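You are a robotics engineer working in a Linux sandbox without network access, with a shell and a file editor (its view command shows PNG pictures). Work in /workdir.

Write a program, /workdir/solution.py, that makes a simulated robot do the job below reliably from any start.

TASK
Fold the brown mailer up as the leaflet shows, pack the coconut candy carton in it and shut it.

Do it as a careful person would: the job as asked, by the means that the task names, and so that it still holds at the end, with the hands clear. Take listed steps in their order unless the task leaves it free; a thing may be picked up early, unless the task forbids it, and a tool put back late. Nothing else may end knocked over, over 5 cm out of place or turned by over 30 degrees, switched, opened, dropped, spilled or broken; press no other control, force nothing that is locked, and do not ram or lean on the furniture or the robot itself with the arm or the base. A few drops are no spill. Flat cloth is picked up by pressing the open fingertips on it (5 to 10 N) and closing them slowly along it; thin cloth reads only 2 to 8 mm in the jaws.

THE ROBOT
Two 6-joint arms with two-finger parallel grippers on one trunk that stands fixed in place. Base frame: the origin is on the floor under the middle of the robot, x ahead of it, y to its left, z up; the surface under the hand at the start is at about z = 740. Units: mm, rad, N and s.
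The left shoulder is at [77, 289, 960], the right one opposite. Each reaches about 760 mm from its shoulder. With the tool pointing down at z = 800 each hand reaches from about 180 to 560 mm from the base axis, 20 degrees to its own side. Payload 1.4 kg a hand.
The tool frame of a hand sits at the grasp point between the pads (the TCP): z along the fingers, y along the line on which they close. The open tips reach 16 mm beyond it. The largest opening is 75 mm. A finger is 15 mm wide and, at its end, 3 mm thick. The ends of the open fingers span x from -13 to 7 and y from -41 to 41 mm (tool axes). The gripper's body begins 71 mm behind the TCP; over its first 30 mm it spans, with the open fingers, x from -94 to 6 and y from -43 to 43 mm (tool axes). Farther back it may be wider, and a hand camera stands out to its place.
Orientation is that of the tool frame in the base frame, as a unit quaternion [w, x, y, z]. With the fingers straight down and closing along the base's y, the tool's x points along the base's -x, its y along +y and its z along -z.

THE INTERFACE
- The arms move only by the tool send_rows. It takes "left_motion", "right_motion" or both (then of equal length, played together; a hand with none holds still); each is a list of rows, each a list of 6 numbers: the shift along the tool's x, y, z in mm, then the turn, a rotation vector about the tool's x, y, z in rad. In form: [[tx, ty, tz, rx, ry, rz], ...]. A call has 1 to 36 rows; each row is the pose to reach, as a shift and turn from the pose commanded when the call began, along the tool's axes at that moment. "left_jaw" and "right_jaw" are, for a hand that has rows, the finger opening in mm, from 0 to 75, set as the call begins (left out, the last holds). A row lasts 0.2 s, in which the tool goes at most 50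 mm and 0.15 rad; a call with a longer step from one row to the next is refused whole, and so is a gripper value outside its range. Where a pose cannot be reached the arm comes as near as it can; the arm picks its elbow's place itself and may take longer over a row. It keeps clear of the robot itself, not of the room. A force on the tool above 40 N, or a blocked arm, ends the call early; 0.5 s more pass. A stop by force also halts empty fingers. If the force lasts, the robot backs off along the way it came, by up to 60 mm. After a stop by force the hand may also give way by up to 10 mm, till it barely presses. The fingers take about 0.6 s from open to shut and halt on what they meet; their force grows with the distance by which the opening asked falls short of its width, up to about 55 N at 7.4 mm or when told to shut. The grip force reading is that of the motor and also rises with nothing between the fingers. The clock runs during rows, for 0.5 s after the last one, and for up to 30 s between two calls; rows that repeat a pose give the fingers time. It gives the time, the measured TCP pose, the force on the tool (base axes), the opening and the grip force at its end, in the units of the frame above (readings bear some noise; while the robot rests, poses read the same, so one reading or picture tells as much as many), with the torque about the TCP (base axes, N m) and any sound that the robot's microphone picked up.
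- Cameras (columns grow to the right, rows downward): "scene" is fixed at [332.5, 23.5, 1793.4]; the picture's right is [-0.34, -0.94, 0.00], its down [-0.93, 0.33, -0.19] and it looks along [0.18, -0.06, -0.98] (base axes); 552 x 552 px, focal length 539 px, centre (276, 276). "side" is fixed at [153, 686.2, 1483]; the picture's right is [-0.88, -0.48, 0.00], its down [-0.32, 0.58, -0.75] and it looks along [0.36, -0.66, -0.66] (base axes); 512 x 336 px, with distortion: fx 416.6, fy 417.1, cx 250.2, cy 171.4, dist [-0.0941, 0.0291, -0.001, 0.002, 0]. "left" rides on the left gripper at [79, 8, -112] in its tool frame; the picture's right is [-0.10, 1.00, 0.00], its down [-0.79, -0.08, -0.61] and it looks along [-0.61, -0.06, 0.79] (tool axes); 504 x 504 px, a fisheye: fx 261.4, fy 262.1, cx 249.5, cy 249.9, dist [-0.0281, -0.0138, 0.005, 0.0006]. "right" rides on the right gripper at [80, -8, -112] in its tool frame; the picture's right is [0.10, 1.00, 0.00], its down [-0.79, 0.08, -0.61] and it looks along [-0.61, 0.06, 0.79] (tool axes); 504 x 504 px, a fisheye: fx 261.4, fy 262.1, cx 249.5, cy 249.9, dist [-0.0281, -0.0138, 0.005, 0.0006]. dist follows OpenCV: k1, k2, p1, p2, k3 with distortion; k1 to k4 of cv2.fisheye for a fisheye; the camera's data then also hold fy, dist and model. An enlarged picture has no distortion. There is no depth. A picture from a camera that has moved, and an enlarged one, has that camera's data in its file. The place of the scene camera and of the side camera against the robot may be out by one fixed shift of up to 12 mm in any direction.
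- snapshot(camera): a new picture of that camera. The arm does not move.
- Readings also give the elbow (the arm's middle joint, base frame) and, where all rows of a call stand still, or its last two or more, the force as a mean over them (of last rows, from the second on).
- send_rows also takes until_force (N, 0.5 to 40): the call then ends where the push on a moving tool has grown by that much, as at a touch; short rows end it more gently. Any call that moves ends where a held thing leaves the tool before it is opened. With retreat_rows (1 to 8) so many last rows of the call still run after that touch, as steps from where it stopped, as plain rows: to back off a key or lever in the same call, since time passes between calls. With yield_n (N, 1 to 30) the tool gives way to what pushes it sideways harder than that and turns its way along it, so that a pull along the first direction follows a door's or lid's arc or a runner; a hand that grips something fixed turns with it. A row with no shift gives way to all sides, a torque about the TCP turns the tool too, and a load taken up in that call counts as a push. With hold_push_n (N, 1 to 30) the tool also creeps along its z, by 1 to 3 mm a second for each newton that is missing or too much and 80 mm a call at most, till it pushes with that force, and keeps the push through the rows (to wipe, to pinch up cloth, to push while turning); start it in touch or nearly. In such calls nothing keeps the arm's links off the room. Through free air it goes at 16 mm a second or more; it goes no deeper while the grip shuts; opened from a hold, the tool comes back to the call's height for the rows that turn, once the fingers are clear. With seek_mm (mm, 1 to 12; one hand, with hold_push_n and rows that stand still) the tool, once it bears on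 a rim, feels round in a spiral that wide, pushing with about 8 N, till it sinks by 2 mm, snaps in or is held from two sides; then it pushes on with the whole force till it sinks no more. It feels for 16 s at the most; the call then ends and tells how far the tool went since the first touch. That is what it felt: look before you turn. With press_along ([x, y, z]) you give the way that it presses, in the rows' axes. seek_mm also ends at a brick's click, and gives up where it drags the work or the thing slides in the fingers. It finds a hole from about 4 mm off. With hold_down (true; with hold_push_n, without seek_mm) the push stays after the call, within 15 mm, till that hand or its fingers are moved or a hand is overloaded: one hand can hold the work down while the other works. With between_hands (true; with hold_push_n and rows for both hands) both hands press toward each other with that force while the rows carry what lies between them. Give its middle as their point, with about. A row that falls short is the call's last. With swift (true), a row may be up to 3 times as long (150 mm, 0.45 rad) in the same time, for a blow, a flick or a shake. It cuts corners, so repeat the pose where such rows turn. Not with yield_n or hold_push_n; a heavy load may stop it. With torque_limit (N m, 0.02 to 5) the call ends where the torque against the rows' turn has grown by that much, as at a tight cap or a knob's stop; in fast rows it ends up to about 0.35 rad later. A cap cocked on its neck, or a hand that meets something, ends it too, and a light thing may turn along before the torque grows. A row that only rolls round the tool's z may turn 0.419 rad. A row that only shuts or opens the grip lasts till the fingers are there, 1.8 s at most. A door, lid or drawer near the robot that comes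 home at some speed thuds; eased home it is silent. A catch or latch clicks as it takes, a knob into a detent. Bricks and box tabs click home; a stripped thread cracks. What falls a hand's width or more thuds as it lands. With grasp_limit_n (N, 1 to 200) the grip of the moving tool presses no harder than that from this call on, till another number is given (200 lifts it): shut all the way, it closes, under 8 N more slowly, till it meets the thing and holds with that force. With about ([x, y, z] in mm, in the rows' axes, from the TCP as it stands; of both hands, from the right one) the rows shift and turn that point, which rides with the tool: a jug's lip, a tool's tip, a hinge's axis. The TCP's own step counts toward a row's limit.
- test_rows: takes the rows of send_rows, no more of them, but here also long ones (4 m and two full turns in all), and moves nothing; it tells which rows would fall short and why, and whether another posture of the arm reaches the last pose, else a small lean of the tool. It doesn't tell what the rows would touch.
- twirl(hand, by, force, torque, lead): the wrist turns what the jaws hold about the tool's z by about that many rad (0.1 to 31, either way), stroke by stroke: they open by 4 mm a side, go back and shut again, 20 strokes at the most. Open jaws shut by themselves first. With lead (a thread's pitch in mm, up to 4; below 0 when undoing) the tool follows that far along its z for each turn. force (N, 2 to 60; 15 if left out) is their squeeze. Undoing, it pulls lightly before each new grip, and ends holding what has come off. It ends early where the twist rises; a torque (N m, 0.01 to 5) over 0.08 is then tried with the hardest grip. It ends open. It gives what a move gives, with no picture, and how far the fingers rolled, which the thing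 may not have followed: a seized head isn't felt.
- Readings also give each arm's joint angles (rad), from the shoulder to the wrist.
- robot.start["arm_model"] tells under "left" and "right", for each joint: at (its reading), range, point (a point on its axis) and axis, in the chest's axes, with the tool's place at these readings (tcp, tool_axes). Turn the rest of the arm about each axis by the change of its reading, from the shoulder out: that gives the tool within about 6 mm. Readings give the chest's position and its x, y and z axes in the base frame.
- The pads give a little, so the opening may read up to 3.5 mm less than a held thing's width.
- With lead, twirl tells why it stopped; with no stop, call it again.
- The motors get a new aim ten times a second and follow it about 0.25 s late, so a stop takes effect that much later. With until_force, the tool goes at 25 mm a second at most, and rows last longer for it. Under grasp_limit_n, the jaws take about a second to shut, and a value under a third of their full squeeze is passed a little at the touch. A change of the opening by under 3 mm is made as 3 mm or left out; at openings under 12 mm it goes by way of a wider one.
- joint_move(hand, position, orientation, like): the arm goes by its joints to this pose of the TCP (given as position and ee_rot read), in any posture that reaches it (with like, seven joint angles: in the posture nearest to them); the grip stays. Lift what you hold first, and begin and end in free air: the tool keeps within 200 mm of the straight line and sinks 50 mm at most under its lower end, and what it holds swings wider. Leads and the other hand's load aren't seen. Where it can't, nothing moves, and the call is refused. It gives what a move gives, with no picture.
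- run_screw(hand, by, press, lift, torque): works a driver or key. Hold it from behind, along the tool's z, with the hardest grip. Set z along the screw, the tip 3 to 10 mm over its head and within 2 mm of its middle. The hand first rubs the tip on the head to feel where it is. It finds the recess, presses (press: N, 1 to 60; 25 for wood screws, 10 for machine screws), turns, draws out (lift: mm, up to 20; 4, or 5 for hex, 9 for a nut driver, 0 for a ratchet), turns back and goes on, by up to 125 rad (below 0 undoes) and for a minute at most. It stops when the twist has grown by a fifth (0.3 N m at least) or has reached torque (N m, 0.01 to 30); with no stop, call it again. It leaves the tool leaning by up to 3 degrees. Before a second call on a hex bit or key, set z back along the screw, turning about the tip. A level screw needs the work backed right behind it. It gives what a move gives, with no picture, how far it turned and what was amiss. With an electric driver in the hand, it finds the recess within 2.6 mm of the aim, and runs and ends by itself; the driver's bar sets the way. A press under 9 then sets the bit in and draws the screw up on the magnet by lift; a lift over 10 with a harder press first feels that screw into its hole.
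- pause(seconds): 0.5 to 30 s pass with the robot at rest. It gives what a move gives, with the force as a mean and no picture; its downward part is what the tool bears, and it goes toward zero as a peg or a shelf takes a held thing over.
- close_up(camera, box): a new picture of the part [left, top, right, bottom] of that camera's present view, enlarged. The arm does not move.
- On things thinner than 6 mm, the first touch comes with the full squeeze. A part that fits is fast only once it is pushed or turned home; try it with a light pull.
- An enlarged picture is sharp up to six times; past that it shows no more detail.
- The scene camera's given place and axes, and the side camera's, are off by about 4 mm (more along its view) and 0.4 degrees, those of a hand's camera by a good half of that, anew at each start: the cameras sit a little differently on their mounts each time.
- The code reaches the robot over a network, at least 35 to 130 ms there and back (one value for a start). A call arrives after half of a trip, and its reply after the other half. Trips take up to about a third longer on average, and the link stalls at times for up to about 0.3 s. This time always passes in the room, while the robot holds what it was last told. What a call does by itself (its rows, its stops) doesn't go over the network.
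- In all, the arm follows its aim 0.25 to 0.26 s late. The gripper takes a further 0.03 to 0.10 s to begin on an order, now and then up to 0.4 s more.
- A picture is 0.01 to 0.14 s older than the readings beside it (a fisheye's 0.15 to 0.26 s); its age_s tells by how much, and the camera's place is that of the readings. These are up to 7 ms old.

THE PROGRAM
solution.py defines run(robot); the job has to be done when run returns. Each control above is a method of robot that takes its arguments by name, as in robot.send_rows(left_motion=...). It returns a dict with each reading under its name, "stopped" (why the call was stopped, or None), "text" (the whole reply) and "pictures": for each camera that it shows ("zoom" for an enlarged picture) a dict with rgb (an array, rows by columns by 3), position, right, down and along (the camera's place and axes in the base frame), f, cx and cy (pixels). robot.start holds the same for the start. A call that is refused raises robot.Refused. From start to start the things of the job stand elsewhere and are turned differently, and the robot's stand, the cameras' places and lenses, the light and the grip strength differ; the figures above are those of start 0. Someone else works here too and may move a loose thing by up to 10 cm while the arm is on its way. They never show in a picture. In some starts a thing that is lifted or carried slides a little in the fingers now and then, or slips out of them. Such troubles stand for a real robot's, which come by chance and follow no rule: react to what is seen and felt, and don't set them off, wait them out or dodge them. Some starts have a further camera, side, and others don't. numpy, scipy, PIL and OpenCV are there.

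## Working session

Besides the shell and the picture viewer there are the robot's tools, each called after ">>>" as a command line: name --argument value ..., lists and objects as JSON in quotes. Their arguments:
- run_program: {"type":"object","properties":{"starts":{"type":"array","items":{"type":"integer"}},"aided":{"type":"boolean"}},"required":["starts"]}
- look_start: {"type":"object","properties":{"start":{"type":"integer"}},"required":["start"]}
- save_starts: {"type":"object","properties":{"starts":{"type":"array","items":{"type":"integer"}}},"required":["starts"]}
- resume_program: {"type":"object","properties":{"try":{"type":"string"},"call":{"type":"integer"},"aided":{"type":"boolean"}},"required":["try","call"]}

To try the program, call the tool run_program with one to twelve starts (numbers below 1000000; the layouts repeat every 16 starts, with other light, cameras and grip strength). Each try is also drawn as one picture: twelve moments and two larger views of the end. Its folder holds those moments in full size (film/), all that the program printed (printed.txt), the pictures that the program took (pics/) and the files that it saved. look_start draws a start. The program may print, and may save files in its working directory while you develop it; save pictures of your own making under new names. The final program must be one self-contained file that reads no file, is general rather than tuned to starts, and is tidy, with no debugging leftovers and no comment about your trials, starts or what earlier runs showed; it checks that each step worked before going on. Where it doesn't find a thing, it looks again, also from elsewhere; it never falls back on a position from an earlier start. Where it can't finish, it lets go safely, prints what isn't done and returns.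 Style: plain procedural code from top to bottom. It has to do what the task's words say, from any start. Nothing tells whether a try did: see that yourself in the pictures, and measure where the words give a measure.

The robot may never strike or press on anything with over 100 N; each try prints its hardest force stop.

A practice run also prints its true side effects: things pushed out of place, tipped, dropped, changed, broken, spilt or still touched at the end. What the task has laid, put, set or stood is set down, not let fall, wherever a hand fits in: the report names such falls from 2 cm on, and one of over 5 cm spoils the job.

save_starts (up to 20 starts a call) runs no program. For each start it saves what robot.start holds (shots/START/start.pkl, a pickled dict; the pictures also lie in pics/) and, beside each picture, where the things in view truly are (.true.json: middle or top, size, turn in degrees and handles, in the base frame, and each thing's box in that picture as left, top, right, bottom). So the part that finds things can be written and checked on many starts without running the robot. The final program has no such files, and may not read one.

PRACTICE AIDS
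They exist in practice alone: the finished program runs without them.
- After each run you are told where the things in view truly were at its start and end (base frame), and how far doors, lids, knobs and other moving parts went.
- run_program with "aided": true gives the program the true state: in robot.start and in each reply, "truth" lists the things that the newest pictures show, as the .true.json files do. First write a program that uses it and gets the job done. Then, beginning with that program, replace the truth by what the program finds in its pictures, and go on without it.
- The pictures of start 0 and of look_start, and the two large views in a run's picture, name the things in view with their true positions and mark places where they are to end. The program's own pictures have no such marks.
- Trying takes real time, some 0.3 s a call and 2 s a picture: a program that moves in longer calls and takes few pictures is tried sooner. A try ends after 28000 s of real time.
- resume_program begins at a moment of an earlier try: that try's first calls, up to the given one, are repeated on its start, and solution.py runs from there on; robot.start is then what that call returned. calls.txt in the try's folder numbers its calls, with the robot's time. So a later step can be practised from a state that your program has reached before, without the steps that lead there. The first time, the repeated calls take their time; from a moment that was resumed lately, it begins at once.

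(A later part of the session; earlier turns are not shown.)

View /workdir/v/a.png

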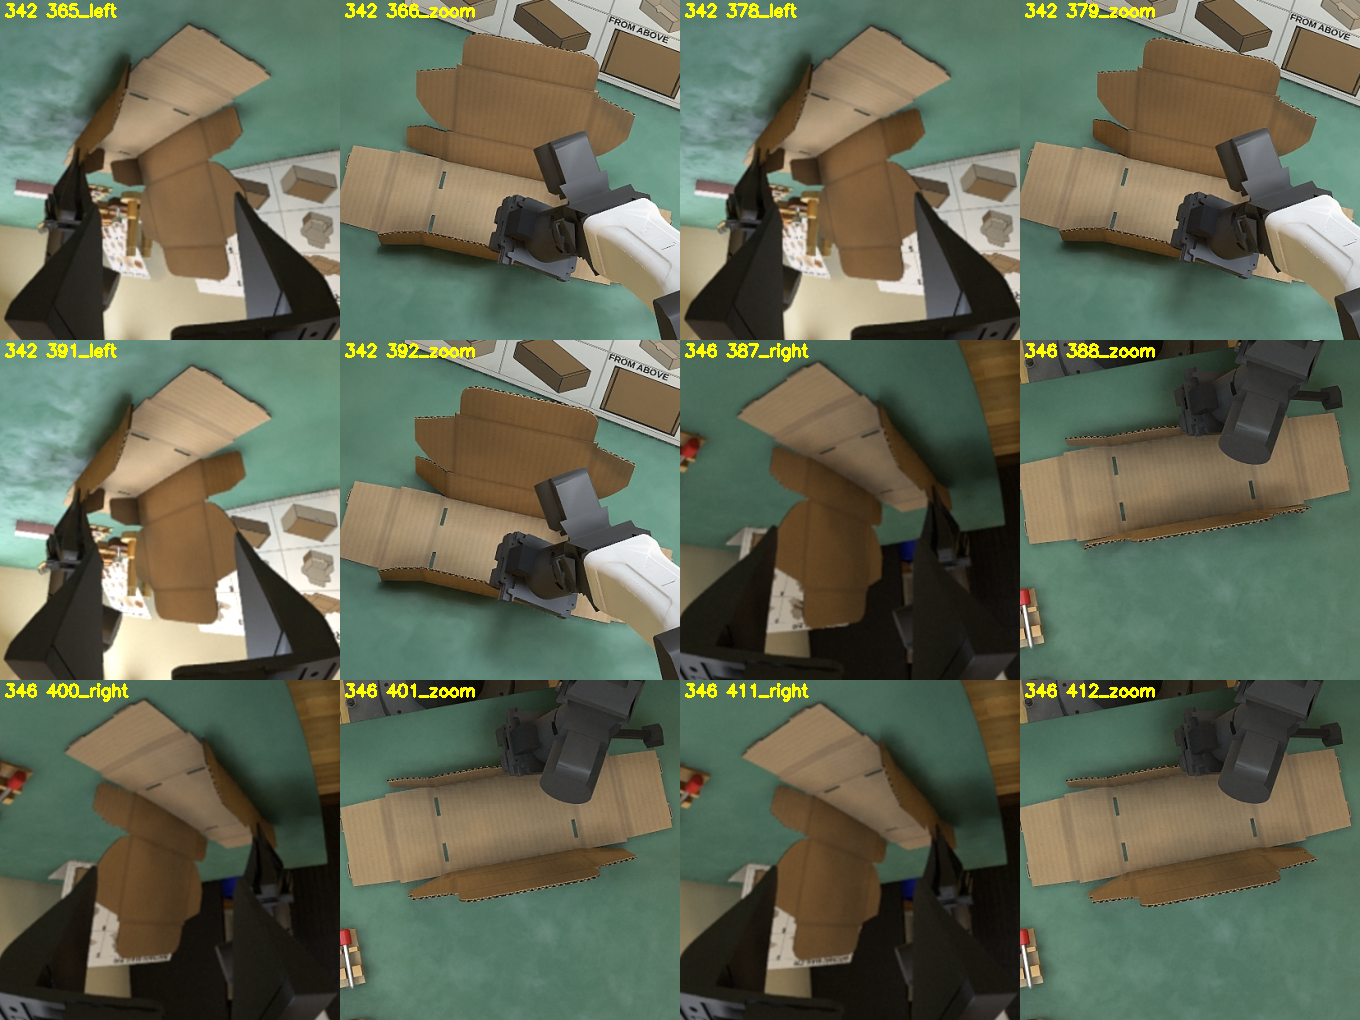

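```bash
cd /workdir; cat src/60_fold.py
```

```text
# ---------------------------------------------------------------- handling the mailer

FLEX = 0.42


def on_box(p, R):
    return S["box"] @ frame(p, R)


def box_push(force):
    return S["box"][:3, :3] @ np.asarray(force, float)


def tip_on_box(hand):
    return (inverse(S["box"]) @ tip(hand))[:3, 3]


def felt(hand):
    """Where the fingertips are in the mailer's frame while they push: the links bend more than the motors read."""
    return carry(inverse(S["box"]), tip(hand)[:3, 3] - FLEX * S["push"][hand])


def press_on(hand, T, newtons):
    """Come down on the board from a little above it, and keep it pressed to the table."""
    glide(hand, raised(T, 7), mm=25)
    settle(hand, 2)
    glide(hand, T, (T, -newtons * UP), mm=4)


def let_up(hand, mm=15):
    T = aim(hand)
    glide(hand, T, raised(T, mm), mm=20)


def swung(name, degrees):
    return panel_poses(np.eye(4), {**S["folds"], name: degrees})[name]


def about_crease(name, p):
    """The distance of a point in the mailer's frame from a panel's crease, and its angle round that crease."""
    _, (x, y), (u, v), _ = PANELS[name]
    p = carry(inverse(swung(name, 0)), p)
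    out, up = (p[0] - x) * u + (p[1] - y) * v, p[2] - BOARD / 2
    return np.hypot(out, up), np.degrees(np.arctan2(up, out))


def pry_front(lean, preload, top):
    """Lift the front wall off the table with a finger's pad that bears on its edge. Tells whether it came along."""
    R, down, spot, out = attitude(-90, lean, 180), -4 * UP, np.array([-25, -116, BOARD / 2]), heading(-90)
    gap = 5.2 / np.sin(np.radians(lean))
    corner = -gap / 2 * np.cos(np.radians(lean)) * out + 1.9 * UP

    def edge(degrees, off=0):
        return on_box(carry(swung("front", degrees), spot + off * out) + corner, R)

    def lifted(degrees, share=1):
        force = 5.3 * min(1, degrees / 12) * UP - preload * out
        return edge(degrees), share * box_push(swung("front", degrees)[:3, :3] @ force)

    glide("right", raised(edge(0, 25), 50), raised(edge(0, 9), 15), raised(edge(0, 7), 5), jaw=gap)
    settle("right", 1.5)
    work("right", edge(0, 7), (edge(0, 7), down), *[(edge(0), down - box_push(n * out)) for n in (3, preload + 1)], mm=4)
    note("edge %d" % lean, "right")
    work("right", *[lifted(a) for a in np.arange(0, top + 1, 3)])
    for more in (3, 6, 9):
        if about_crease("front", felt("right") - corner)[1] < 19:
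            work("right", lifted(top + more))
    rest(2)
    reached = about_crease("front", felt("right") - corner)[1]
    note("pried %.0f %.0f" % about_crease("front", felt("right") - corner), "right")
    work("right", lifted(0.8 * top, 0.7), lifted(0.6 * top, 0.4), edge(0.4 * top), edge(0.4 * top, 14))
    glide("right", raised(edge(0.4 * top, 30), 50))
    return 17.5 < reached < top + 20


def push_over(hand, name, spot, lean, first, last):
    """Push a flap round its crease with the fingertips on its outer face, and hold it there till the crease has set."""
    out = np.degrees(np.arctan2(*PANELS[name][2][::-1]))
    length, behind = about_crease(name, (*spot, -3))

    def station(degrees, force):
        T = swung(name, degrees)
        return on_box(carry(T, (*spot, -3)), attitude(out, lean(degrees), 180)), box_push(force * T[:3, 2])

    def resisting(degrees):
        return np.interp(degrees, [60, 100, 130, 148], [0.26, 0.18, 0.2, 0.45]) / length * 1000

    steps = np.linspace(first, last - 3, int((last - first) / 8) + 2)
    work(hand, *[station(a, resisting(a) * min(1, (a - first) / (20 + first / 3))) for a in steps])
    force, goal = resisting(last - 3), last - 3
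    for _ in range(6):
        now = about_crease(name, felt(hand))[1] - behind
        note("pushed %.1f %.1f" % (now, force), hand)
        if now > last - 1.5:
            break
        force += 0.3 * np.radians(goal - now) * length
        goal = last
        work(hand, station(last, force))
    rest(4)
    note("held %.1f" % (about_crease(name, felt(hand))[1] - behind), hand)
    work(hand, *[station(last * s, min(force, resisting(130)) * max(0, s - 0.6) * 2.5) for s in (0.9, 0.8, 0.7, 0.6, 0.59 - 15 / length / np.radians(last))])


def sided(hand, toward, lean, camera):
    """An attitude given for the right hand, mirrored for the left."""
    return attitude(toward, lean, camera) if hand == "right" else attitude(180 - toward, lean, 180 - camera)


def on_side(hand, x, y, z):
    return np.array([-SIDE[hand] * x, y, z])


def grip_front(hand):
    T = on_box(on_side(hand, 45, -59, 30), sided(hand, 0, 30, 0))
    over = frame(T[:3, 3] + box_push((0, -np.tan(np.radians(90 - S["folds"]["front"])) * 45, 0)), T[:3, :3])
    glide(hand, raised(over, 50), jaw=45)
    glide(hand, over, mm=20)
    settle(hand, 2)
    glide(hand, T, T, T, T, jaw=0, grasp_limit_n=200)
    note("grip %.1f" % S["reply"][hand + "_finger_gap"], hand)
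    if not 1 < S["reply"][hand + "_finger_gap"] < 5:
        raise Stopped("the front wall is not in the fingers")
    S["holder"], S["folds"]["front"] = hand, 90


def fold_ear(hand, wall, last):
    name = f"{hand} {wall} ear"
    spot, attitudes = {"back": ((128, 77, -5), [(0, -5, 50, -95), (60, -5, 62, -95), (95, -15, 62, -105), (150, -40, 57, -130)]),
                       "front": ((128, -81, -5), [(0, -25, 40, -25), (60, -10, 40, -10), (150, 0, 40, 0)])}[wall]
    spot, attitudes = on_side(hand, *spot), np.array(attitudes)
    length, behind = about_crease(name, carry(swung(name, 0), spot))

    def station(degrees, force=0):
        T = swung(name, degrees)
        R = sided(hand, *[np.interp(degrees, attitudes[:, 0], column) for column in attitudes.T[1:]])
        return on_box(carry(T, spot), R), box_push(force * T[:3, 2])

    first = S["folds"][name] - 22
    A = station(first)[0]
    glide(hand, frame(A[:3, 3] + box_push(on_side(hand, 45, -10, 65)), A[:3, :3]), frame(A[:3, 3] + box_push(on_side(hand, 35, 0, 20)), A[:3, :3]), A, jaw=0)
    settle(hand, 2)
    note("behind", hand)
    work(hand, *[station(a, np.interp(a - first, [15, 35, 150], [0, 2.3, 1.4])) for a in np.linspace(first, last, 16)[1:]])
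    note("pushed %.0f %.1f" % (about_crease(name, felt(hand))[0], about_crease(name, felt(hand))[1] - behind), hand)
    rest(4)
    note("held", hand)
    work(hand, *[station(a) for a in np.linspace(last, 0.59 * last - 25, 6)[1:]])
    A = aim(hand)
    glide(hand, frame(A[:3, 3] + box_push(on_side(hand, 60, 0, 70)), A[:3, :3]))


def raise_side(hand):
    holder, name = OTHER[hand], hand + " outer"
    H, pivot = aim(holder), S["box"] @ frame(on_side(hand, -93, 0, 0))
    tilted = raised(pivot @ frame(R=about("y", 7.5 * SIDE[hand])) @ inverse(pivot) @ H, 4)
    R = sided(hand, -15, 60, -105)
    glide(hand, on_box(on_side(hand, 245, -10, 70), R), on_box(on_side(hand, 235, -10, 14), R), jaw=0)
    glide(holder, H, tilted, tilted)
    settle(hand, 2)
    note("tilted", holder)
    glide(hand, on_box(on_side(hand, 195, 0, 13), R), mm=15)
    glide(holder, H, H, (H, -12 * UP), mm=3, degrees=2)
    note("under", hand)

    def station(degrees, force):
        T = swung(name, degrees)
        R = sided(hand, -15, np.interp(degrees, [20, 90], [60, 40]), -105)
        return on_box(carry(T, on_side(hand, 190, 0, -3)), R), box_push(force * T[:3, 2])

    work(hand, *[station(a, 2) for a in np.linspace(14, 96, 12)])
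    rest(4)
    note("held", hand)
    work(hand, *[station(a, 0) for a in np.linspace(90, 40, 5)])
    glide(hand, on_box(on_side(hand, 220, -10, 90), sided(hand, -15, 45, -105)))


def astride(hand, x, z, gap=0, roll=0, fx=0, fz=0):
    """The fingers close across a side wall, the inner one at x and z; with a roll above zero the outer one is lower."""
    R = about("y", -roll * SIDE[hand])
    p = on_side(hand, x, 0, z) + R @ on_side(hand, gap / 2, 0, 0)
    return on_box(p, R @ sided(hand, -90, 25, -90)), box_push(on_side(hand, fx, 0, fz))


def roll_side(hand):
    """Roll the inner wall over the ears with the inner finger."""
    glide(hand, astride(hand, 195, 120, 58), astride(hand, 185, 85, 58), jaw=58)
    settle(hand, 2)
    arc = [(90 - 38 * np.sin(u) + 4 * np.cos(u), 60 + 38 * np.cos(u) + 3 * np.sin(u), -2.5 * np.cos(u), -4 * np.sin(u))
           for u in np.radians([20, 45, 70, 90])]
    way = [(150, 88, -1, 0), (125, 95, -2, 0), (98, 100, -2.5, 0)] + arc
    work(hand, *[astride(hand, x, z, 58, 0, fx, fz) for x, z, fx, fz in way], mm=12)
    note("roll", hand)
    work(hand, astride(hand, 52, 48, 58, 0, 1, -4), mm=6)


def reroll_side(hand):
    """Stand a wall that is already curled up with the outer finger, then bring the inner one down on its end."""
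    def behind(degrees, off=0, force=0):
        x, _, z = np.abs(carry(swung(hand + " outer", degrees), on_side(hand, 141, 0, -3)))
        return astride(hand, x + off - 41, z + 41, 58, 45, -force)

    first = max(15, S["folds"][hand + " outer"] - 12)
    glide(hand, raised(behind(first, 50)[0], 50), behind(first, 35), behind(first, 5), jaw=58)
    settle(hand, 2)
    work(hand, *[behind(a, 0, 2) for a in np.linspace(first, 90, 7)[1:]])
    note("stood", hand)
    work(hand, astride(hand, 45, 68, 58, 22, -1), astride(hand, 44, 48, 58, 0, 0, -3), mm=8)


def pinch_side(hand):
    """Pinch the inner and the outer wall together. Tells whether they lay as close as the slots hold them."""
    def station(x, z, force):
        return astride(hand, x, z, roll=-9, fz=-force)

    note("down", hand)
    glide(hand, astride(hand, 55, 38, 45, 0, 1, -3), astride(hand, 55, 26, 45, 0, 1, -2), jaw=45, mm=6)
    glide(hand, *[station(81, 20, 1)] * 3, jaw=30)
    note("astride", hand)
    glide(hand, *[station(*v) for v in ((86, 20, 2), (89, 20, 6), (90, 19, 12), (90, 18, 18), (90, 17, 22), (90, 17, 22),
                                        (90, 17, 22), (90, 16, 24))], jaw=0, grasp_limit_n=36)
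    note("pinch %.1f %.1f" % (S["reply"][hand + "_finger_gap"], S["reply"][hand + "_grip_force"]), hand)
    caught = 8 < S["reply"][hand + "_finger_gap"] < 13.5
    if caught and not S["clicks"]:
        # With a lighter grip the pads slide down the walls and draw the tabs into the slots.
        glide(hand, *[station(90, z, 24) for z in (16, 16, 16, 14, 12, 10, 10)], jaw=0, grasp_limit_n=13)
        note("slid %.1f %.1f" % (S["reply"][hand + "_finger_gap"], S["reply"][hand + "_grip_force"]), hand)
    glide(hand, station(90, 21, 6))
    glide(hand, *[station(90, 21, 3)] * 3, station(88, 80, 0), jaw=40, grasp_limit_n=200)
    note("open", hand)
    return caught


def seat_side(hand):
    def station(z, force=0):
        return on_box(on_side(hand, 80, 0, z), sided(hand, -10, 55, -100)), -force * UP

    glide(hand, raised(aim(hand), 15), station(95), station(75), jaw=0)
    settle(hand, 1.5)
    glide(hand, station(63), station(63, 24), station(63, 24), mm=4)
    note("seated", hand)
    glide(hand, station(63), station(95))


def let_go():
    hand, S["holder"] = S["holder"], None
    if hand:
        T = aim(hand)
        glide(hand, T, T, T, raised(T, 70), jaw=45)
        inspect(hand)


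def inspect(hand, *worked, out=215, high=160):
    """Bring the open hand beside the mailer, from where its camera sees all of it, and look."""
    x, y, z = S["box"][:3, 3]
    T = frame((np.clip(x - 70, 330, 430), y + SIDE[hand] * out, z + high), attitude(SIDE[hand] * 120, 46, SIDE[hand] * 130))
    glide(hand, T, jaw=75)
    if hand in S["adrift"]:
        jump(hand, S["aim"][hand])
    see_mailer(hand, *worked)


def move_box(hand, goal):
    """Slide the held mailer to a new pose; it turns somewhat to the left of that, where its flaps have room."""
    start, held = S["box"], inverse(S["box"]) @ aim(hand)
    degrees = np.degrees(apart(start, goal)[1])
    wide = frame((0, 0.75 * degrees, 0)) @ goal
    glide(hand, *[blend(start, wide, s) @ held for s in np.linspace(0, 1, int(degrees / 5) + 2)[1:]], goal @ held, mm=20)
    S["box"] = goal


def stand_lid(hand):
    R = sided(hand, -10, 60, -100)

    def station(degrees, out=0, force=0):
        return on_box(carry(swung("back", degrees), on_side(hand, 108 + out, 172, -4)), R), box_push((0, -force, 0))

    first = S["folds"]["back"] - 10
    glide(hand, raised(station(first + 15, 75)[0], 25), station(first, 50), station(first), jaw=0)
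    glide(hand, station(first + 10, 0, 0.3), station(94, 0, 0.8), mm=10)
    glide(hand, station(70), station(70, 50), raised(station(90, 80)[0], 25))


def shifted(T, hand, x, y, z):
    return frame(T[:3, 3] + box_push(on_side(hand, x, y, z)), T[:3, :3])
```

```bash
cd /workdir; cat src/65_walls.py; cat src/80_run.py; cat src/90_dev.py; cat mk.sh
```

```text
# ---------------------------------------------------------------- the walls

def require(worked, what):
    if not worked:
        raise Failed(what)


def loosen_front():
    """Crease the front wall till it stays well off the table: first a little, with a hard push on its edge, then further."""
    inspect("right")
    centre_blank()
    hold, creased = on_box((-25, -5, 4), attitude(105, 38, 190)), False
    glide("left", raised(hold, 130), raised(hold, 36), jaw=0)
    press_on("left", hold, 23)
    see_mailer("right")
    if apart(on_box((-25, -5, 4), np.eye(3)), hold)[0] > 15:
        raise Stopped("the blank has left its place")
    for lean in (9, 15) * 4:
        if S["folds"]["front"] >= 18:
            break
        if creased or S["folds"]["front"] > 8:
            pry_front(15, 7, 51)
            creased = False
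        else:
            creased = pry_front(lean, 17 if lean < 12 else 16, 21)
        inspect("right", *["front"] * (not creased))
    let_up("left", 130)
    require(S["folds"]["front"] >= 18, "the front wall would not come off the table")


def seesaw():
    """Pressing the front wall flat lifts the far end of the blank, so that the left fingers get under it."""
    low, steep, front = attitude(90, 60, 180), attitude(-90, 15, 180), S["folds"]["front"]

    def on_front(degrees, above=4):
        return on_box(carry(swung("front", degrees), (-25, -101, above)), steep)

    glide("left", *[on_box(p, about("z", 10) @ low) for p in ((-30, 322, 110), (-28, 310, 70), (-28, 310, 22))], jaw=0)
    glide("right", raised(on_front(front, 20), 30), on_front(front, 20), jaw=0)
    settle("right", 2)
    glide("right", *[on_front(a) for a in np.linspace(front, 0, 4)], (on_front(0), -5 * UP), mm=8)
    note("seesaw", "right")
    glide("left", on_box((-25, 258, 20), low))
    settle("left", 2)
    glide("right", *[on_front(a) for a in np.linspace(0, front, 4)], on_front(front, 30), mm=10)


def fold_back():
    """Lever the back wall over by the lid, then crease it hard with a push on the wall itself."""
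    inspect("right", "back")
    centre_blank()
    if S["folds"]["back"] < 45:
        seesaw()
    hold, low = on_box((-25, -30, 4), attitude(-90, 46, 180)), attitude(90, 65, 180)
    glide("right", raised(hold, 45), jaw=0)
    press_on("right", hold, 20)
    if S["folds"]["back"] < 45:
        push_over("left", "back", (-25, 258), lambda a: np.interp(a, [60, 120], [60, 45]), 6, 122)
        glide("left", on_box((-50, 290, 195), attitude(100, 50, 175)))
    inspect("left", "back", out=300, high=190)
    if S["folds"]["back"] >= 45:
        wall = swung("back", S["folds"]["back"])
        glide("left", on_box(carry(wall, (-25, 200, -70)), low), on_box(carry(wall, (-25, 108, -18)), low), jaw=0)
        settle("left", 2)
        push_over("left", "back", (-25, 108), lambda a: np.interp(a, [80, 148], [65, 25]), S["folds"]["back"] - 8, 148)
        glide("left", on_box((-60, 200, 150), low))
        inspect("left", "back")
    let_up("right", 45)
    glide("right", on_box((-25, -140, 70), attitude(-90, 58, 180)))
    require(S["folds"]["back"] > 76, "the back wall would not stay up")


def fold_front():
    inspect("right", "front")
    centre_blank()
    hold, low, high = on_box((-32, 12, 4), attitude(180, 8, 180)), attitude(-90, 58, 180), attitude(95, 15, 175)
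    glide("left", on_box((-118, 140, 190), high), on_box((-115, -15, 190), high), raised(hold, 130), raised(hold, 25), jaw=0)
    press_on("left", hold, 12)
    see_mailer("right")
    if apart(on_box((-32, 12, 4), np.eye(3)), hold)[0] > 10:
        raise Stopped("the blank has left its place")
    first = S["folds"]["front"] - 12
    glide("right", on_box((-25, -150, 60), low), on_box((-25, -135, 16), low), on_box(carry(swung("front", first), (-25, -107, -3)), low), jaw=0)
    settle("right", 2)
    push_over("right", "front", (-25, -107), lambda a: np.interp(a, [40, 90], [58, 68]), first, 148)
    glide("right", raised(aim("right"), 10), on_box((-25, -150, 90), attitude(-90, 50, 180)))
    let_up("left", 85)
    S["folds"]["front"] = 86
    for hand in HANDS:
        S["folds"].update({hand + " front ear": -11, hand + " back ear": -8})
    inspect("right", "front")
    if S["folds"]["front"] < 76:
        raise Stopped("the front wall would not stay up")


def hold_with(hand, y=0, x=440):
    """Take the front wall with that hand, and hold the mailer down before the robot with its lid to the far side."""
    goal = flat_pose(x, y, -90, S["table"])
    if S["holder"] != hand:
        let_go()
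        grip_front(hand)
    elif apart(S["box"], goal)[0] < 15 and apart(S["box"], goal)[1] < 0.07:
        return
    move_box(hand, goal)
    settle(hand, 1.5)
    glide(hand, (aim(hand), -10 * UP))
    inspect(OTHER[hand])


def hold_at(y):
    """Make sure that the mailer stands at its place, that far to the left."""
    goal = flat_pose(440, y, -90, S["table"])
    if apart(S["box"], goal)[0] > 20 or apart(S["box"], goal)[1] > 0.09:
        hold_with(S["holder"] or "right", y)


def make_room(hand):
    """Hold the mailer where that hand can work low beside it, clear of the things at the far right of the table."""
    hold_with(OTHER[hand], *((40, np.clip(S["edge"] + 100, 410, 440)) if hand == "right" else ()))


def fold_ears(hand):
    make_room(hand)
    for wall, last in (("back", 155), ("front", 150)):
        name = f"{hand} {wall} ear"
        for more in (0, 3, 6):
            if S["folds"][name] < 82:
                fold_ear(hand, wall, last + more)
                inspect(hand, name)
        require(S["folds"][name] >= 82, f"the {name} would not stay in")


def stand_side(hand):
    make_room(hand)
    inspect(hand, f"{hand} front ear", f"{hand} back ear", hand + " outer")
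    if S["folds"][hand + " outer"] < 35:
        fold_ears(hand)
        raise_side(hand)
        inspect(hand, hand + " outer")
        require(S["folds"][hand + " outer"] >= 35, f"the {hand} side wall would not come up")


def check_rolled(hand):
    """Look whether the side wall still stands with the hand off it; if it has sprung back, find how it lies."""
    outer, top, inner = (f"{hand} {name}" for name in ("outer", "top", "inner"))
    rolled = {outer: 89.5, top: 93.6, inner: 85.7}
    S["folds"].update(rolled)
    inspect(hand, outer)
    if S["folds"][outer] < 80:
        S["folds"].update({top: 52, inner: 62})
        see_mailer(hand, outer, top, inner)
        raise Failed(f"the {hand} inner wall would not stay in its slots")
    S["folds"].update(rolled)


def lock_side(hand):
    """Roll the inner wall into the mailer and press its tabs into the slots, where they click."""
    hold_with(OTHER[hand])
    if S["folds"]["back"] < 83:
        stand_lid(hand)
        inspect(hand)
    S["clicks"] = 0
    if S["folds"][hand + " top"] + S["folds"][hand + " inner"] < 60:
        roll_side(hand)
    else:
        reroll_side(hand)
    caught = pinch_side(hand)
    check_rolled(hand)
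    require(caught or S["clicks"], f"the {hand} inner wall would not roll in")
    for _ in range(3):
        seat_side(hand)
        if S["clicks"]:
            break
    fixed = {hand + " front ear": 89.5, hand + " back ear": 89.5, **({"front": 90.5, "back": 90} if S["locked"] else {})}
    S["folds"].update(fixed)
    check_rolled(hand)
    S["folds"].update(fixed)
    S["locked"] |= {*fixed, hand + " outer", hand + " top", hand + " inner"}


# ---------------------------------------------------------------- the job

def put_down():
    """Take a carton that is still in the fingers back to where it was picked up."""
    if S["way back"] and holds_carton():
        carry_carton(*S["way back"][::-1])
    S["way back"] = []


def back_out(hand):
    T = aim(hand)
    glide(hand, T, T, T, jaw=min(75, S["reply"][hand + "_finger_gap"] + 25), grasp_limit_n=200)
    T = T @ frame((0, 0, -70))
    glide(hand, T, mm=20)
    glide(hand, raised(T, max(0, S["table"] + 190 - T[2, 3])), mm=20)


def clear_hands():
    """Take both hands off the work, from wherever they are, and park them at the sides."""
    order, S["holder"] = sorted(HANDS, key=lambda h: h == S["holder"]), None
    for action, *args in [(put_down,)] + [(back_out, h) for h in order] + [(step_aside, h) for h in order]:
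        try:
            action(*args)
        except (Failed, S["robot"].Refused):
            continue
    for hand in order:
        jump(hand, aside(hand))


def attempt(step, *args):
    """Do a step, and do it again while it fails; after a step that was cut short, begin with free hands and a new look."""
    reason, cut_short = None, False
    for _ in range(4):
        try:
            if cut_short:
                clear_hands()
                if S["folds"]["front"] > 8:
                    for hand in HANDS:
                        inspect(hand, out=300, high=190)
            return step(*args)
        except (Failed, S["robot"].Refused, ValueError) as why:
            reason, cut_short = why, type(why) is not Failed
            print("setback:", why)
            note("RETRY", type(why).__name__, why)
    raise Failed(reason)


STEPS = [("find the flat mailer", calibrate, 6),
         ("move the carton aside", park_carton),
         ("lay the flat mailer in reach", place_blank),
         ("measure its place", calibrate, 10),
         ("lift the front wall", loosen_front),
         ("fold the back wall up", fold_back),
         ("fold the front wall up", fold_front),
         ("fold the right ears in", fold_ears, "right"),
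         ("fold the left ears in", fold_ears, "left"),
         ("stand the left wall up", stand_side, "left"),
         ("stand the right wall up", stand_side, "right"),
         ("lock the right wall", lock_side, "right"),
         ("lock the left wall", lock_side, "left"),
         ("pack the carton", pack_carton),
         ("fold the tuck", fold_tuck),
         ("fold the right wing", fold_wing, "right"),
         ("fold the left wing", fold_wing, "left"),
         ("shut the lid", shut_lid)]


def begin(robot):
    S.update({"robot": robot, "reply": robot.start, "arm": {h: make_arm(robot.start, h) for h in HANDS},
              "sent": {}, "aim": {}, "lead": {}, "trim": {}, "push": {}, "adrift": set(), "clicks": 0,
              "table": 740.0, "scene": np.eye(4), "blanks": [], "views": {h: [] for h in HANDS}, "tips": {},
              "folds": dict.fromkeys(PANELS, 0.0), "locked": set(), "holder": None, "carton": None, "way back": []})
    for hand in HANDS:
        take_stock(hand, angles(hand))
    for hand in HANDS:
        jump(hand, aside(hand))


def run(robot):
    left = list(STEPS)
    try:
        begin(robot)
        while left:
            attempt(*left[0][1:])
            left.pop(0)
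        step_aside(*HANDS)
    except (Failed, robot.Refused) as why:
        print("stopped:", why)
        try:
            clear_hands()
        except robot.Refused:
            print("the hands could not be parked")
    print("not done: " + ", ".join(step[0] for step in left) if left else "done: the mailer is folded, packed and shut")


import pickle, time
np.set_printoptions(suppress=True, precision=1, linewidth=170)
TNAMES={'front wall':'front','back wall':'back','lid':'lid','tuck flap':'tuck','lid tuck':'tuck'}
for _h in HANDS: TNAMES.update({_h+' front ear':_h+' front ear',_h+' back ear':_h+' back ear',_h+' outer wall':_h+' outer',_h+' wall top':_h+' top',_h+' inner wall':_h+' inner',_h+' lid wing':_h+' wing'})
TRUE={'folds':{}}
class Counting:
    def __init__(s,robot,n=0): s.r=robot; s.n=n; s.start=robot.start; s.Refused=robot.Refused; s.read(robot.start)
    def read(s,r):
        for t in r.get('truth',[]):
            if 'now' in t and t['name'].startswith('brown mailer'):
                k=t['name'][13:]; TRUE['folds'][TNAMES.get(k,'tuck' if 'tuck' in k else k)]=t['now']
            elif t['name']=='brown mailer': TRUE['box']=t
            elif t['name']=='coconut candy carton': TRUE['carton']=t
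    def __getattr__(s,k):
        def f(**a):
            s.n+=1; r=getattr(s.r,k)(**a); s.read(r)
            w=[l for l in r['text'].split('\n') if 'sound' in l.lower() or 'click' in l or 'thud' in l]
            if w: log('   HEARD',s.n,w)
            return r
        return f
_begin,_attempt=begin,attempt
DEV={'k':0}
def begin(robot):
    st=None
    for f in sorted(__import__('glob').glob(RESUME)) if RESUME else []:
        d=pickle.load(open(f,'rb'))
        if abs(d[0]['reply']['time']-robot.start['time'])<3 and np.allclose(d[3]['pictures']['scene']['position'],[d[3]['pictures']['scene']['position']]) and np.allclose(d[0]['reply']['left_position']+d[0]['reply']['right_position'],list(robot.start['left_position'])+list(robot.start['right_position']),atol=2): st=d
    if RESUME:
        d,t,n,s0=st; S.update(d); S.setdefault('clicks',0); TRUE.update(t); S['robot']=Counting(robot,n); S['robot'].start=s0; S['reply']=robot.start; return
    _begin(Counting(robot)); S['stage']=0
def attempt(step,*args):
    DEV['k']+=1; k=DEV['k']
    if S['stage']>=k: return
    if k>STOP: raise Failed('stopped')
    log('## %d %s %s'%(k,step.__name__,args))
    try: _attempt(step,*args)
    except Failed as e:
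        log('FAILED',e,S['robot'].n,TRUE.get('carton'),TRUE['folds']); raise
    if step is calibrate: set_gauge()
    S['stage']=k; checkpoint('s%d'%k)
    if step is shut_lid: log('END',TRUE.get('carton'),TRUE['folds'])
def checkpoint(name):
    pickle.dump(({k:v for k,v in S.items() if k not in('robot','fit')},TRUE,S['robot'].n,S['robot'].start),open(name+'.pkl','wb')); log('== %s call %d t %.0f'%(name,S['robot'].n,S['reply']['time']))
def _tool(z, x):
    z = np.array(z, float); z /= np.linalg.norm(z); x = np.array(x, float); x -= z * (x @ z); x /= np.linalg.norm(x)
    return np.array([x, np.cross(z, x), z]).T
def _at(p, R, y=0):
    return S["box"] @ frame(p, R) @ frame((0, -y, 0))
def true_box():
    t = TRUE['box']; return TRUE.get('gauge',np.eye(4))@flat_pose(t["centre"][0], t["centre"][1], t["yaw"], 740)
SEEN={}
def note(tag,*rest):
    if len(rest)!=1 or rest[0] not in HANDS: log(tag,*rest); return
    h=rest[0]; t=TRUE.get('box'); ch={k:round(v) for k,v in TRUE['folds'].items() if abs(v-SEEN.get(k,0))>0.9}; SEEN.update(ch)
    short=lambda k:k.replace('right ','R').replace('left ','L').replace('front ear','fe').replace('back ear','be')
    b='%d,%d,%d %d'%(*t['centre'],t['yaw'])+(' tilt %d'%t['tilt'] if t['tilt'] else '') if t else ''
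    if b==SEEN.get('box'): b=''
    else: SEEN['box']=b
    log(tag,h[0],'%.0f,%.0f,%.1f'%tuple(tip_on_box(h)),'F%.0f,%.0f,%.0f'%tuple(np.array(S["reply"][h+"_wrist_force"])@S["box"][:3,:3]),' '.join(f'{short(k)}={v}' for k,v in ch.items()),b)
def zoom(p=(0, 0, 30), mm=180, cam="scene"):
    c = S["robot"].start["pictures"][cam]
    P = carry(S["box"], p); u, v = project(c, camera_pose(c), P); r = mm * c["f"] / np.linalg.norm(P - c["position"])
    H, W = c["rgb"].shape[:2]
    return S["robot"].close_up(camera=cam, box=[int(max(0, u - r)), int(max(0, v - r)), int(min(W, u + r)), int(min(H, v + r))])["pictures"]["zoom"]
def _lean(az,t):
    a,t=np.radians(az),np.radians(t);return np.array((-np.cos(a)*np.sin(t),-np.sin(a)*np.sin(t),-np.cos(t)))
def log(*a):
    with open('log.txt','a') as f: print(*a,file=f)
def set_gauge():
    if 'box' in TRUE:
        TRUE.pop('gauge',None); TRUE['gauge']=S['box']@inverse(true_box()); log('gauge',(S['box']-TRUE['gauge']@inverse(TRUE['gauge'])@inverse(TRUE['gauge'])@S['box'])[:3,3],round(yaw_of(TRUE['gauge']),1))
def record(hand,pics,worked,loose,box,folds,fit):
    short=lambda k:k.replace('right ','R').replace('left ','L').replace('front ear','fe').replace('back ear','be')
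    d=dict(pics={k:{a:b for a,b in p.items() if a not in('edges','green')} for k,p in zip((hand,'scene'),pics)},box=S['box'],folds=dict(S['folds']),worked=worked,loose=loose,table=S['table'],est=(box,folds,fit))
    if 'box' in TRUE:
        d.update(true_box=true_box(),true_folds=dict(TRUE['folds']),carton=TRUE.get('carton')); e=inverse(true_box())@box
        t='err %.1f %.1f %.1f '%(e[0,3],e[1,3],yaw_of(e))+' '.join('%s %.0f/%.0f'%(short(n),folds[n],TRUE['folds'].get(n,0)) for n in loose if n in worked or abs(folds[n]-TRUE['folds'].get(n,0))>4)
    else: t='%.0f,%.0f %.0f '%(box[0,3],box[1,3],yaw_of(box))+' '.join('%s %.0f'%(short(n),folds[n]) for n in loose if n in worked or abs(folds[n]-S['folds'][n])>4)
    pickle.dump(d,open('look%03d.pkl'%S['robot'].n,'wb')); note('look%d %.2f [%s]'%(S['robot'].n,fit,t),hand)
#!/bin/bash
# mk.sh [resume.pkl [stop stage]]
cd /workdir; cat src/*.py > solution.py
if [ -n "$1" ] && [ "$1" != "-" ]; then echo "RESUME='/workdir/runs/$1'" >> solution.py; else echo "RESUME=None" >> solution.py; fi
echo "STOP=${2:-99}" >> solution.py
python -m pyflakes solution.py 2>/dev/null | grep -v "imported but\|redefinition"; python -c "import ast;ast.parse(open('solution.py').read())"
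```

```bash
cd /workdir; ./mk.sh - 11; tail -3 solution.py; cat src/20_move.py
```

```text
    pickle.dump(d,open('look%03d.pkl'%S['robot'].n,'wb')); note('look%d %.2f [%s]'%(S['robot'].n,fit,t),hand)
RESUME=None
STOP=11


# ---------------------------------------------------------------- moving
# The joints are springs with friction, so each command runs ahead of its aim by what friction and load will take.

STIFFNESS = np.array([80, 80, 80, 10, 10, 10.0])
STICK = np.radians([0.33, 0.28, 0.33, 0.66, 0.7, 0.72])
STICK_UNDER_LOAD = np.radians([0.12, 0.122, 0.125, 0.5, 0.9, 0.7])
DROOP = np.radians([0, 0.15, 0.1, 0, 0, 0])
LONGEST_LEAD = 108
NO_PUSH = np.zeros(3)


def angles(hand):
    return np.array(S["reply"][hand + "_joint angles"])[JOINTS]


def tip(hand):
    return tip_pose(S["arm"][hand], angles(hand))


def aim(hand):
    return tip_pose(S["arm"][hand], S["aim"][hand])


def read_pose(reply, hand):
    w, x, y, z = reply[hand + "_ee_rot"]
    return frame(reply[hand + "_position"], Rotation.from_quat([x, y, z, w]).as_matrix())


def rest(seconds=0.5):
    S["reply"] = S["robot"].pause(seconds=seconds)


def take_stock(hand, q):
    """Start anew from a command of these motor angles."""
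    S["sent"][hand], S["aim"][hand] = chain(S["arm"][hand], q)[0], np.array(q)
    S["lead"][hand], S["trim"][hand], S["push"][hand] = np.zeros(6), np.zeros(6), NO_PUSH


def jump(hand, q):
    """Go by the joints to these angles, in free air; afterwards the commanded pose is known exactly."""
    T = chain(S["arm"][hand], q)[0]
    x, y, z, w = Rotation.from_matrix(T[:3, :3]).as_quat()
    S["reply"] = S["robot"].joint_move(hand=hand, position=[float(v) for v in T[:3, 3]],
                                       orientation=[float(v) for v in (w, x, y, z)],
                                       like=[float(v) for v in np.insert(q, 2, 0)])
    take_stock(hand, q)
    S["adrift"].discard(hand)


def send(commands, jaws=None, **options):
    """Play lists of commanded motor angles, one list for each hand that moves."""
    count = max(len(c) for c in commands.values())
    poses = {h: [chain(S["arm"][h], c[min(i, len(c) - 1)])[0] for i in range(count)] for h, c in commands.items()}
    rows = {h: [] for h in poses}
    for i in range(count):
        before = {h: poses[h][i - 1] if i else S["sent"][h] for h in poses}
        parts = max(int(max(d / 48, a / 0.145)) + 1 for d, a in (apart(before[h], poses[h][i]) for h in poses))
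        for h in poses:
            rows[h] += [blend(before[h], poses[h][i], (k + 1) / parts) for k in range(parts)]
    first, total, restarts = 0, len(next(iter(rows.values()))), 0
    while first < total:
        call = dict(options)
        for h in rows:
            steps = [inverse(S["sent"][h]) @ T for T in rows[h][first:first + 36]]
            call[h + "_motion"] = [[float(v) for v in np.r_[T[:3, 3], unturn(T[:3, :3])]] for T in steps]
            S["sent"][h] = rows[h][first:first + 36][-1]
            if jaws and h in jaws:
                call[h + "_jaw"] = float(jaws[h])
        S["reply"] = S["robot"].send_rows(**call)
        stopped = S["reply"]["stopped"] or ""
        S["clicks"] += len(re.findall("click", S["reply"]["text"].partition("heard:")[2].split("\n")[0]))
        short = np.array(re.findall(r"short by ([\d.]+) mm and ([\d.]+) rad", S["reply"]["text"]), float).reshape(-1, 2)
        note("  " + S["reply"]["text"].split("out of reach")[-1][:150]) if len(short) else 0
        if "left the tool" in stopped and restarts < 4:
            # Springy board that brushes both fingers counts as held. The stop takes the push off both hands, so
            # both go on from the row that was cut short.
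            first, restarts = first + int(re.search(r"row (\d+)", stopped).group(1)) - 1, restarts + 1
            note("  restart", stopped)
            for h in HANDS:
                rows.setdefault(h, [S["sent"][h]] * total)
                S["sent"][h] = read_pose(S["reply"], h)
                rows[h][first:first] = [blend(S["sent"][h], rows[h][first], s) for s in (0.25, 0.5, 0.75)]
            total += 3
            S["adrift"] |= set(HANDS)
        elif stopped or np.any(short > (12, 0.12)):
            for h in HANDS if stopped else rows:
                take_stock(h, angles(h))
                S["adrift"].add(h)
            raise Stopped("a move ended early: " + (stopped or "out of reach"))
        else:
            S["adrift"] |= set(rows) if len(short) else set()
            first += 36


def with_lead(hand, path, pushes):
    """Commands that run ahead of a path of motor angles by the joints' friction and by the wanted pushes (N)."""
    arm, before, out = S["arm"][hand], S["aim"][hand], []
    lead, trim = S["lead"][hand], S["trim"][hand]
    for q, push in zip(path, pushes):
        lead = np.clip(lead + (q - before) / np.radians(0.1), -1, 1)
        trim = trim * np.exp(-np.abs(q - before) / np.radians(8))
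        T, points, axes = chain(arm, q)
        J = jacobian(carry(T, (0, 0, TIP)), points, axes)[:3]
        load = J.T @ push / 1000
        load /= max(1, np.linalg.norm(J @ (load / STIFFNESS)) / LONGEST_LEAD)
        friction = STICK + STICK_UNDER_LOAD * np.abs(load - weight_torques(arm, q))
        command = q - DROOP + trim + lead * friction + load / STIFFNESS
        out.append(np.clip(command, arm["range"][:, 0] + 0.01, arm["range"][:, 1] - 0.01))
        before = q
    S["aim"][hand], S["lead"][hand], S["trim"][hand], S["push"][hand] = before, lead, trim, pushes[-1]
    return out


def course(hand, stations, mm=40, degrees=8):
    """Motor angles and pushes along straight lines through fingertip poses; a station is a pose, or a pose and a push."""
    arm, q, path, pushes = S["arm"][hand], S["aim"][hand], [], []
    A, before = aim(hand), S["push"][hand]
    for station in stations:
        B, push = station if isinstance(station, tuple) else (station, NO_PUSH)
        d, a = apart(A, B)
        n = max(1, int(np.ceil(max(d / mm, np.degrees(a) / degrees, np.linalg.norm(push - before) / 6) - 0.01)))
        for k in range(1, n + 1):
            q, miss, twist = solve_arm(arm, blend(A, B, k / n), q)
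            if miss > 4 or twist > 12:
                raise Stopped(f"the {hand} hand cannot reach {blend(A, B, k / n)[:3, 3].round()}")
            path.append(q)
            pushes.append(before + (push - before) * k / n)
        note("  short", hand, round(miss, 1), round(twist, 1), np.degrees(q).round()) if miss > 1 or twist > 3 else 0
        A, before = B, push
    return path, pushes


def glide(hand, *stations, mm=40, degrees=8, jaw=None, **options):
    send({hand: with_lead(hand, *course(hand, stations, mm, degrees))}, None if jaw is None else {hand: jaw}, **options)


def clearance(T):
    """How high the lowest part of an open hand is above the table."""
    balls = hand_balls(T, 74, CAMERA_BALLS)
    return (balls[:, 2] - balls[:, 3]).min() - S["table"]


def arch(hand, goal, count):
    """Even steps of the joints toward a goal, lifted where the hand would dip on the way."""
    path = np.linspace(S["aim"][hand], goal, count + 1)
    poses = [tip_pose(S["arm"][hand], q) for q in path]
    heights = np.array([clearance(T) for T in poses])
    lifts = np.linspace(heights[0], heights[-1], count + 1) - heights
    return [solve_arm(S["arm"][hand], raised(T, lift), q)[0] if lift > 1 else q for q, T, lift in zip(path, poses, lifts)][1:]


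def swing(jaw=None, **goals):
    """Go by the joints to these angles, given for one hand or both, in free air."""
    if any(q is None for q in goals.values()):
        raise Stopped("a hand cannot reach its place")
    count = int(max(np.abs(q - S["aim"][h]).max() for h, q in goals.items()) / 0.11) + 1
    send({h: with_lead(h, arch(h, q, count), [NO_PUSH] * count) for h, q in goals.items()},
         None if jaw is None else dict.fromkeys(goals, jaw))


def toward_shoulder(hand, p):
    d = S["arm"][hand]["point"][0] - p
    return np.degrees(np.arctan2(d[1], d[0]))


def posture(hand, T, elbow=35):
    """Motor angles that reach T with the elbow bent, and with the wrist and the camera clear of the trunk, or None."""
    arm = S["arm"][hand]
    q, miss, twist = solve_arm(arm, T, np.radians([-SIDE[hand] * wrap(toward_shoulder(hand, T[:3, 3]) + 180), 40, 95, 35, 90, 0]))
    parts = np.vstack([chain(arm, q)[1][3:5], (T @ arm["camera"])[:3, 3]])
    clear = np.all((parts[:, 0] > 200) | (np.abs(parts[:, 1]) > 250))
    return q if miss < 1 and twist < 2 and q[2] > np.radians(elbow) and clear else None


def aside(hand):
    """A posture beside the work in which the arm hides little of the table from the scene camera."""
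    table = np.mgrid[250:651:20, -250:451:20, :1].reshape(3, -1).T + S["table"] * UP
    scene = camera_pose(S["robot"].start["pictures"]["scene"])
    postures = [posture(hand, frame((x, SIDE[hand] * y, S["table"] + 210), attitude(SIDE[hand] * toward, 5, SIDE[hand] * toward)))
                for x, y, toward in ((270, 400, 180), (185, 505, -130), (110, 550, -110))]
    return min(postures, key=lambda q: max(0.08, behind_arms({"pose": scene, "balls": whole_arm(hand, q)}, table).mean()))


def step_aside(*hands):
    swing(75, **{h: aside(h) for h in hands})
    for hand in hands:
        if hand in S["adrift"]:
            jump(hand, S["aim"][hand])


def glide_both(stations, jaws=None):
    courses = {h: course(h, s) for h, s in stations.items()}
    send({h: with_lead(h, *c) for h, c in courses.items()}, jaws)


def work(hand, *stations, mm=40):
    """Move one hand while the other, which holds the work down, answers its level pushes."""
    path, pushes = course(hand, stations, mm)
    holder = OTHER[hand]
    answers = [S["push"][holder] * UP - 0.6 * push * (1, 1, 0) for push in pushes]
    send({hand: with_lead(hand, path, pushes), holder: with_lead(holder, [S["aim"][holder]] * len(path), answers)})


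def settle(hand, mm=1.2):
    """In free air, bring the fingertips onto their aim with the three big joints."""
    arm, goal = S["arm"][hand], aim(hand)[:3, 3]
    for _ in range(3):
        miss = goal - tip(hand)[:3, 3]
        if np.linalg.norm(miss) < mm:
            return
        T, points, axes = chain(arm, angles(hand))
        step = np.linalg.solve(jacobian(carry(T, (0, 0, TIP)), points, axes)[:3, :3], miss)
        S["trim"][hand][:3] += 0.85 * step
        S["lead"][hand][:3] = np.where(np.abs(step) > np.radians(0.1), 0.85 * np.sign(step), S["lead"][hand][:3])
        send({hand: with_lead(hand, [S["aim"][hand]], [S["push"][hand]])})
```

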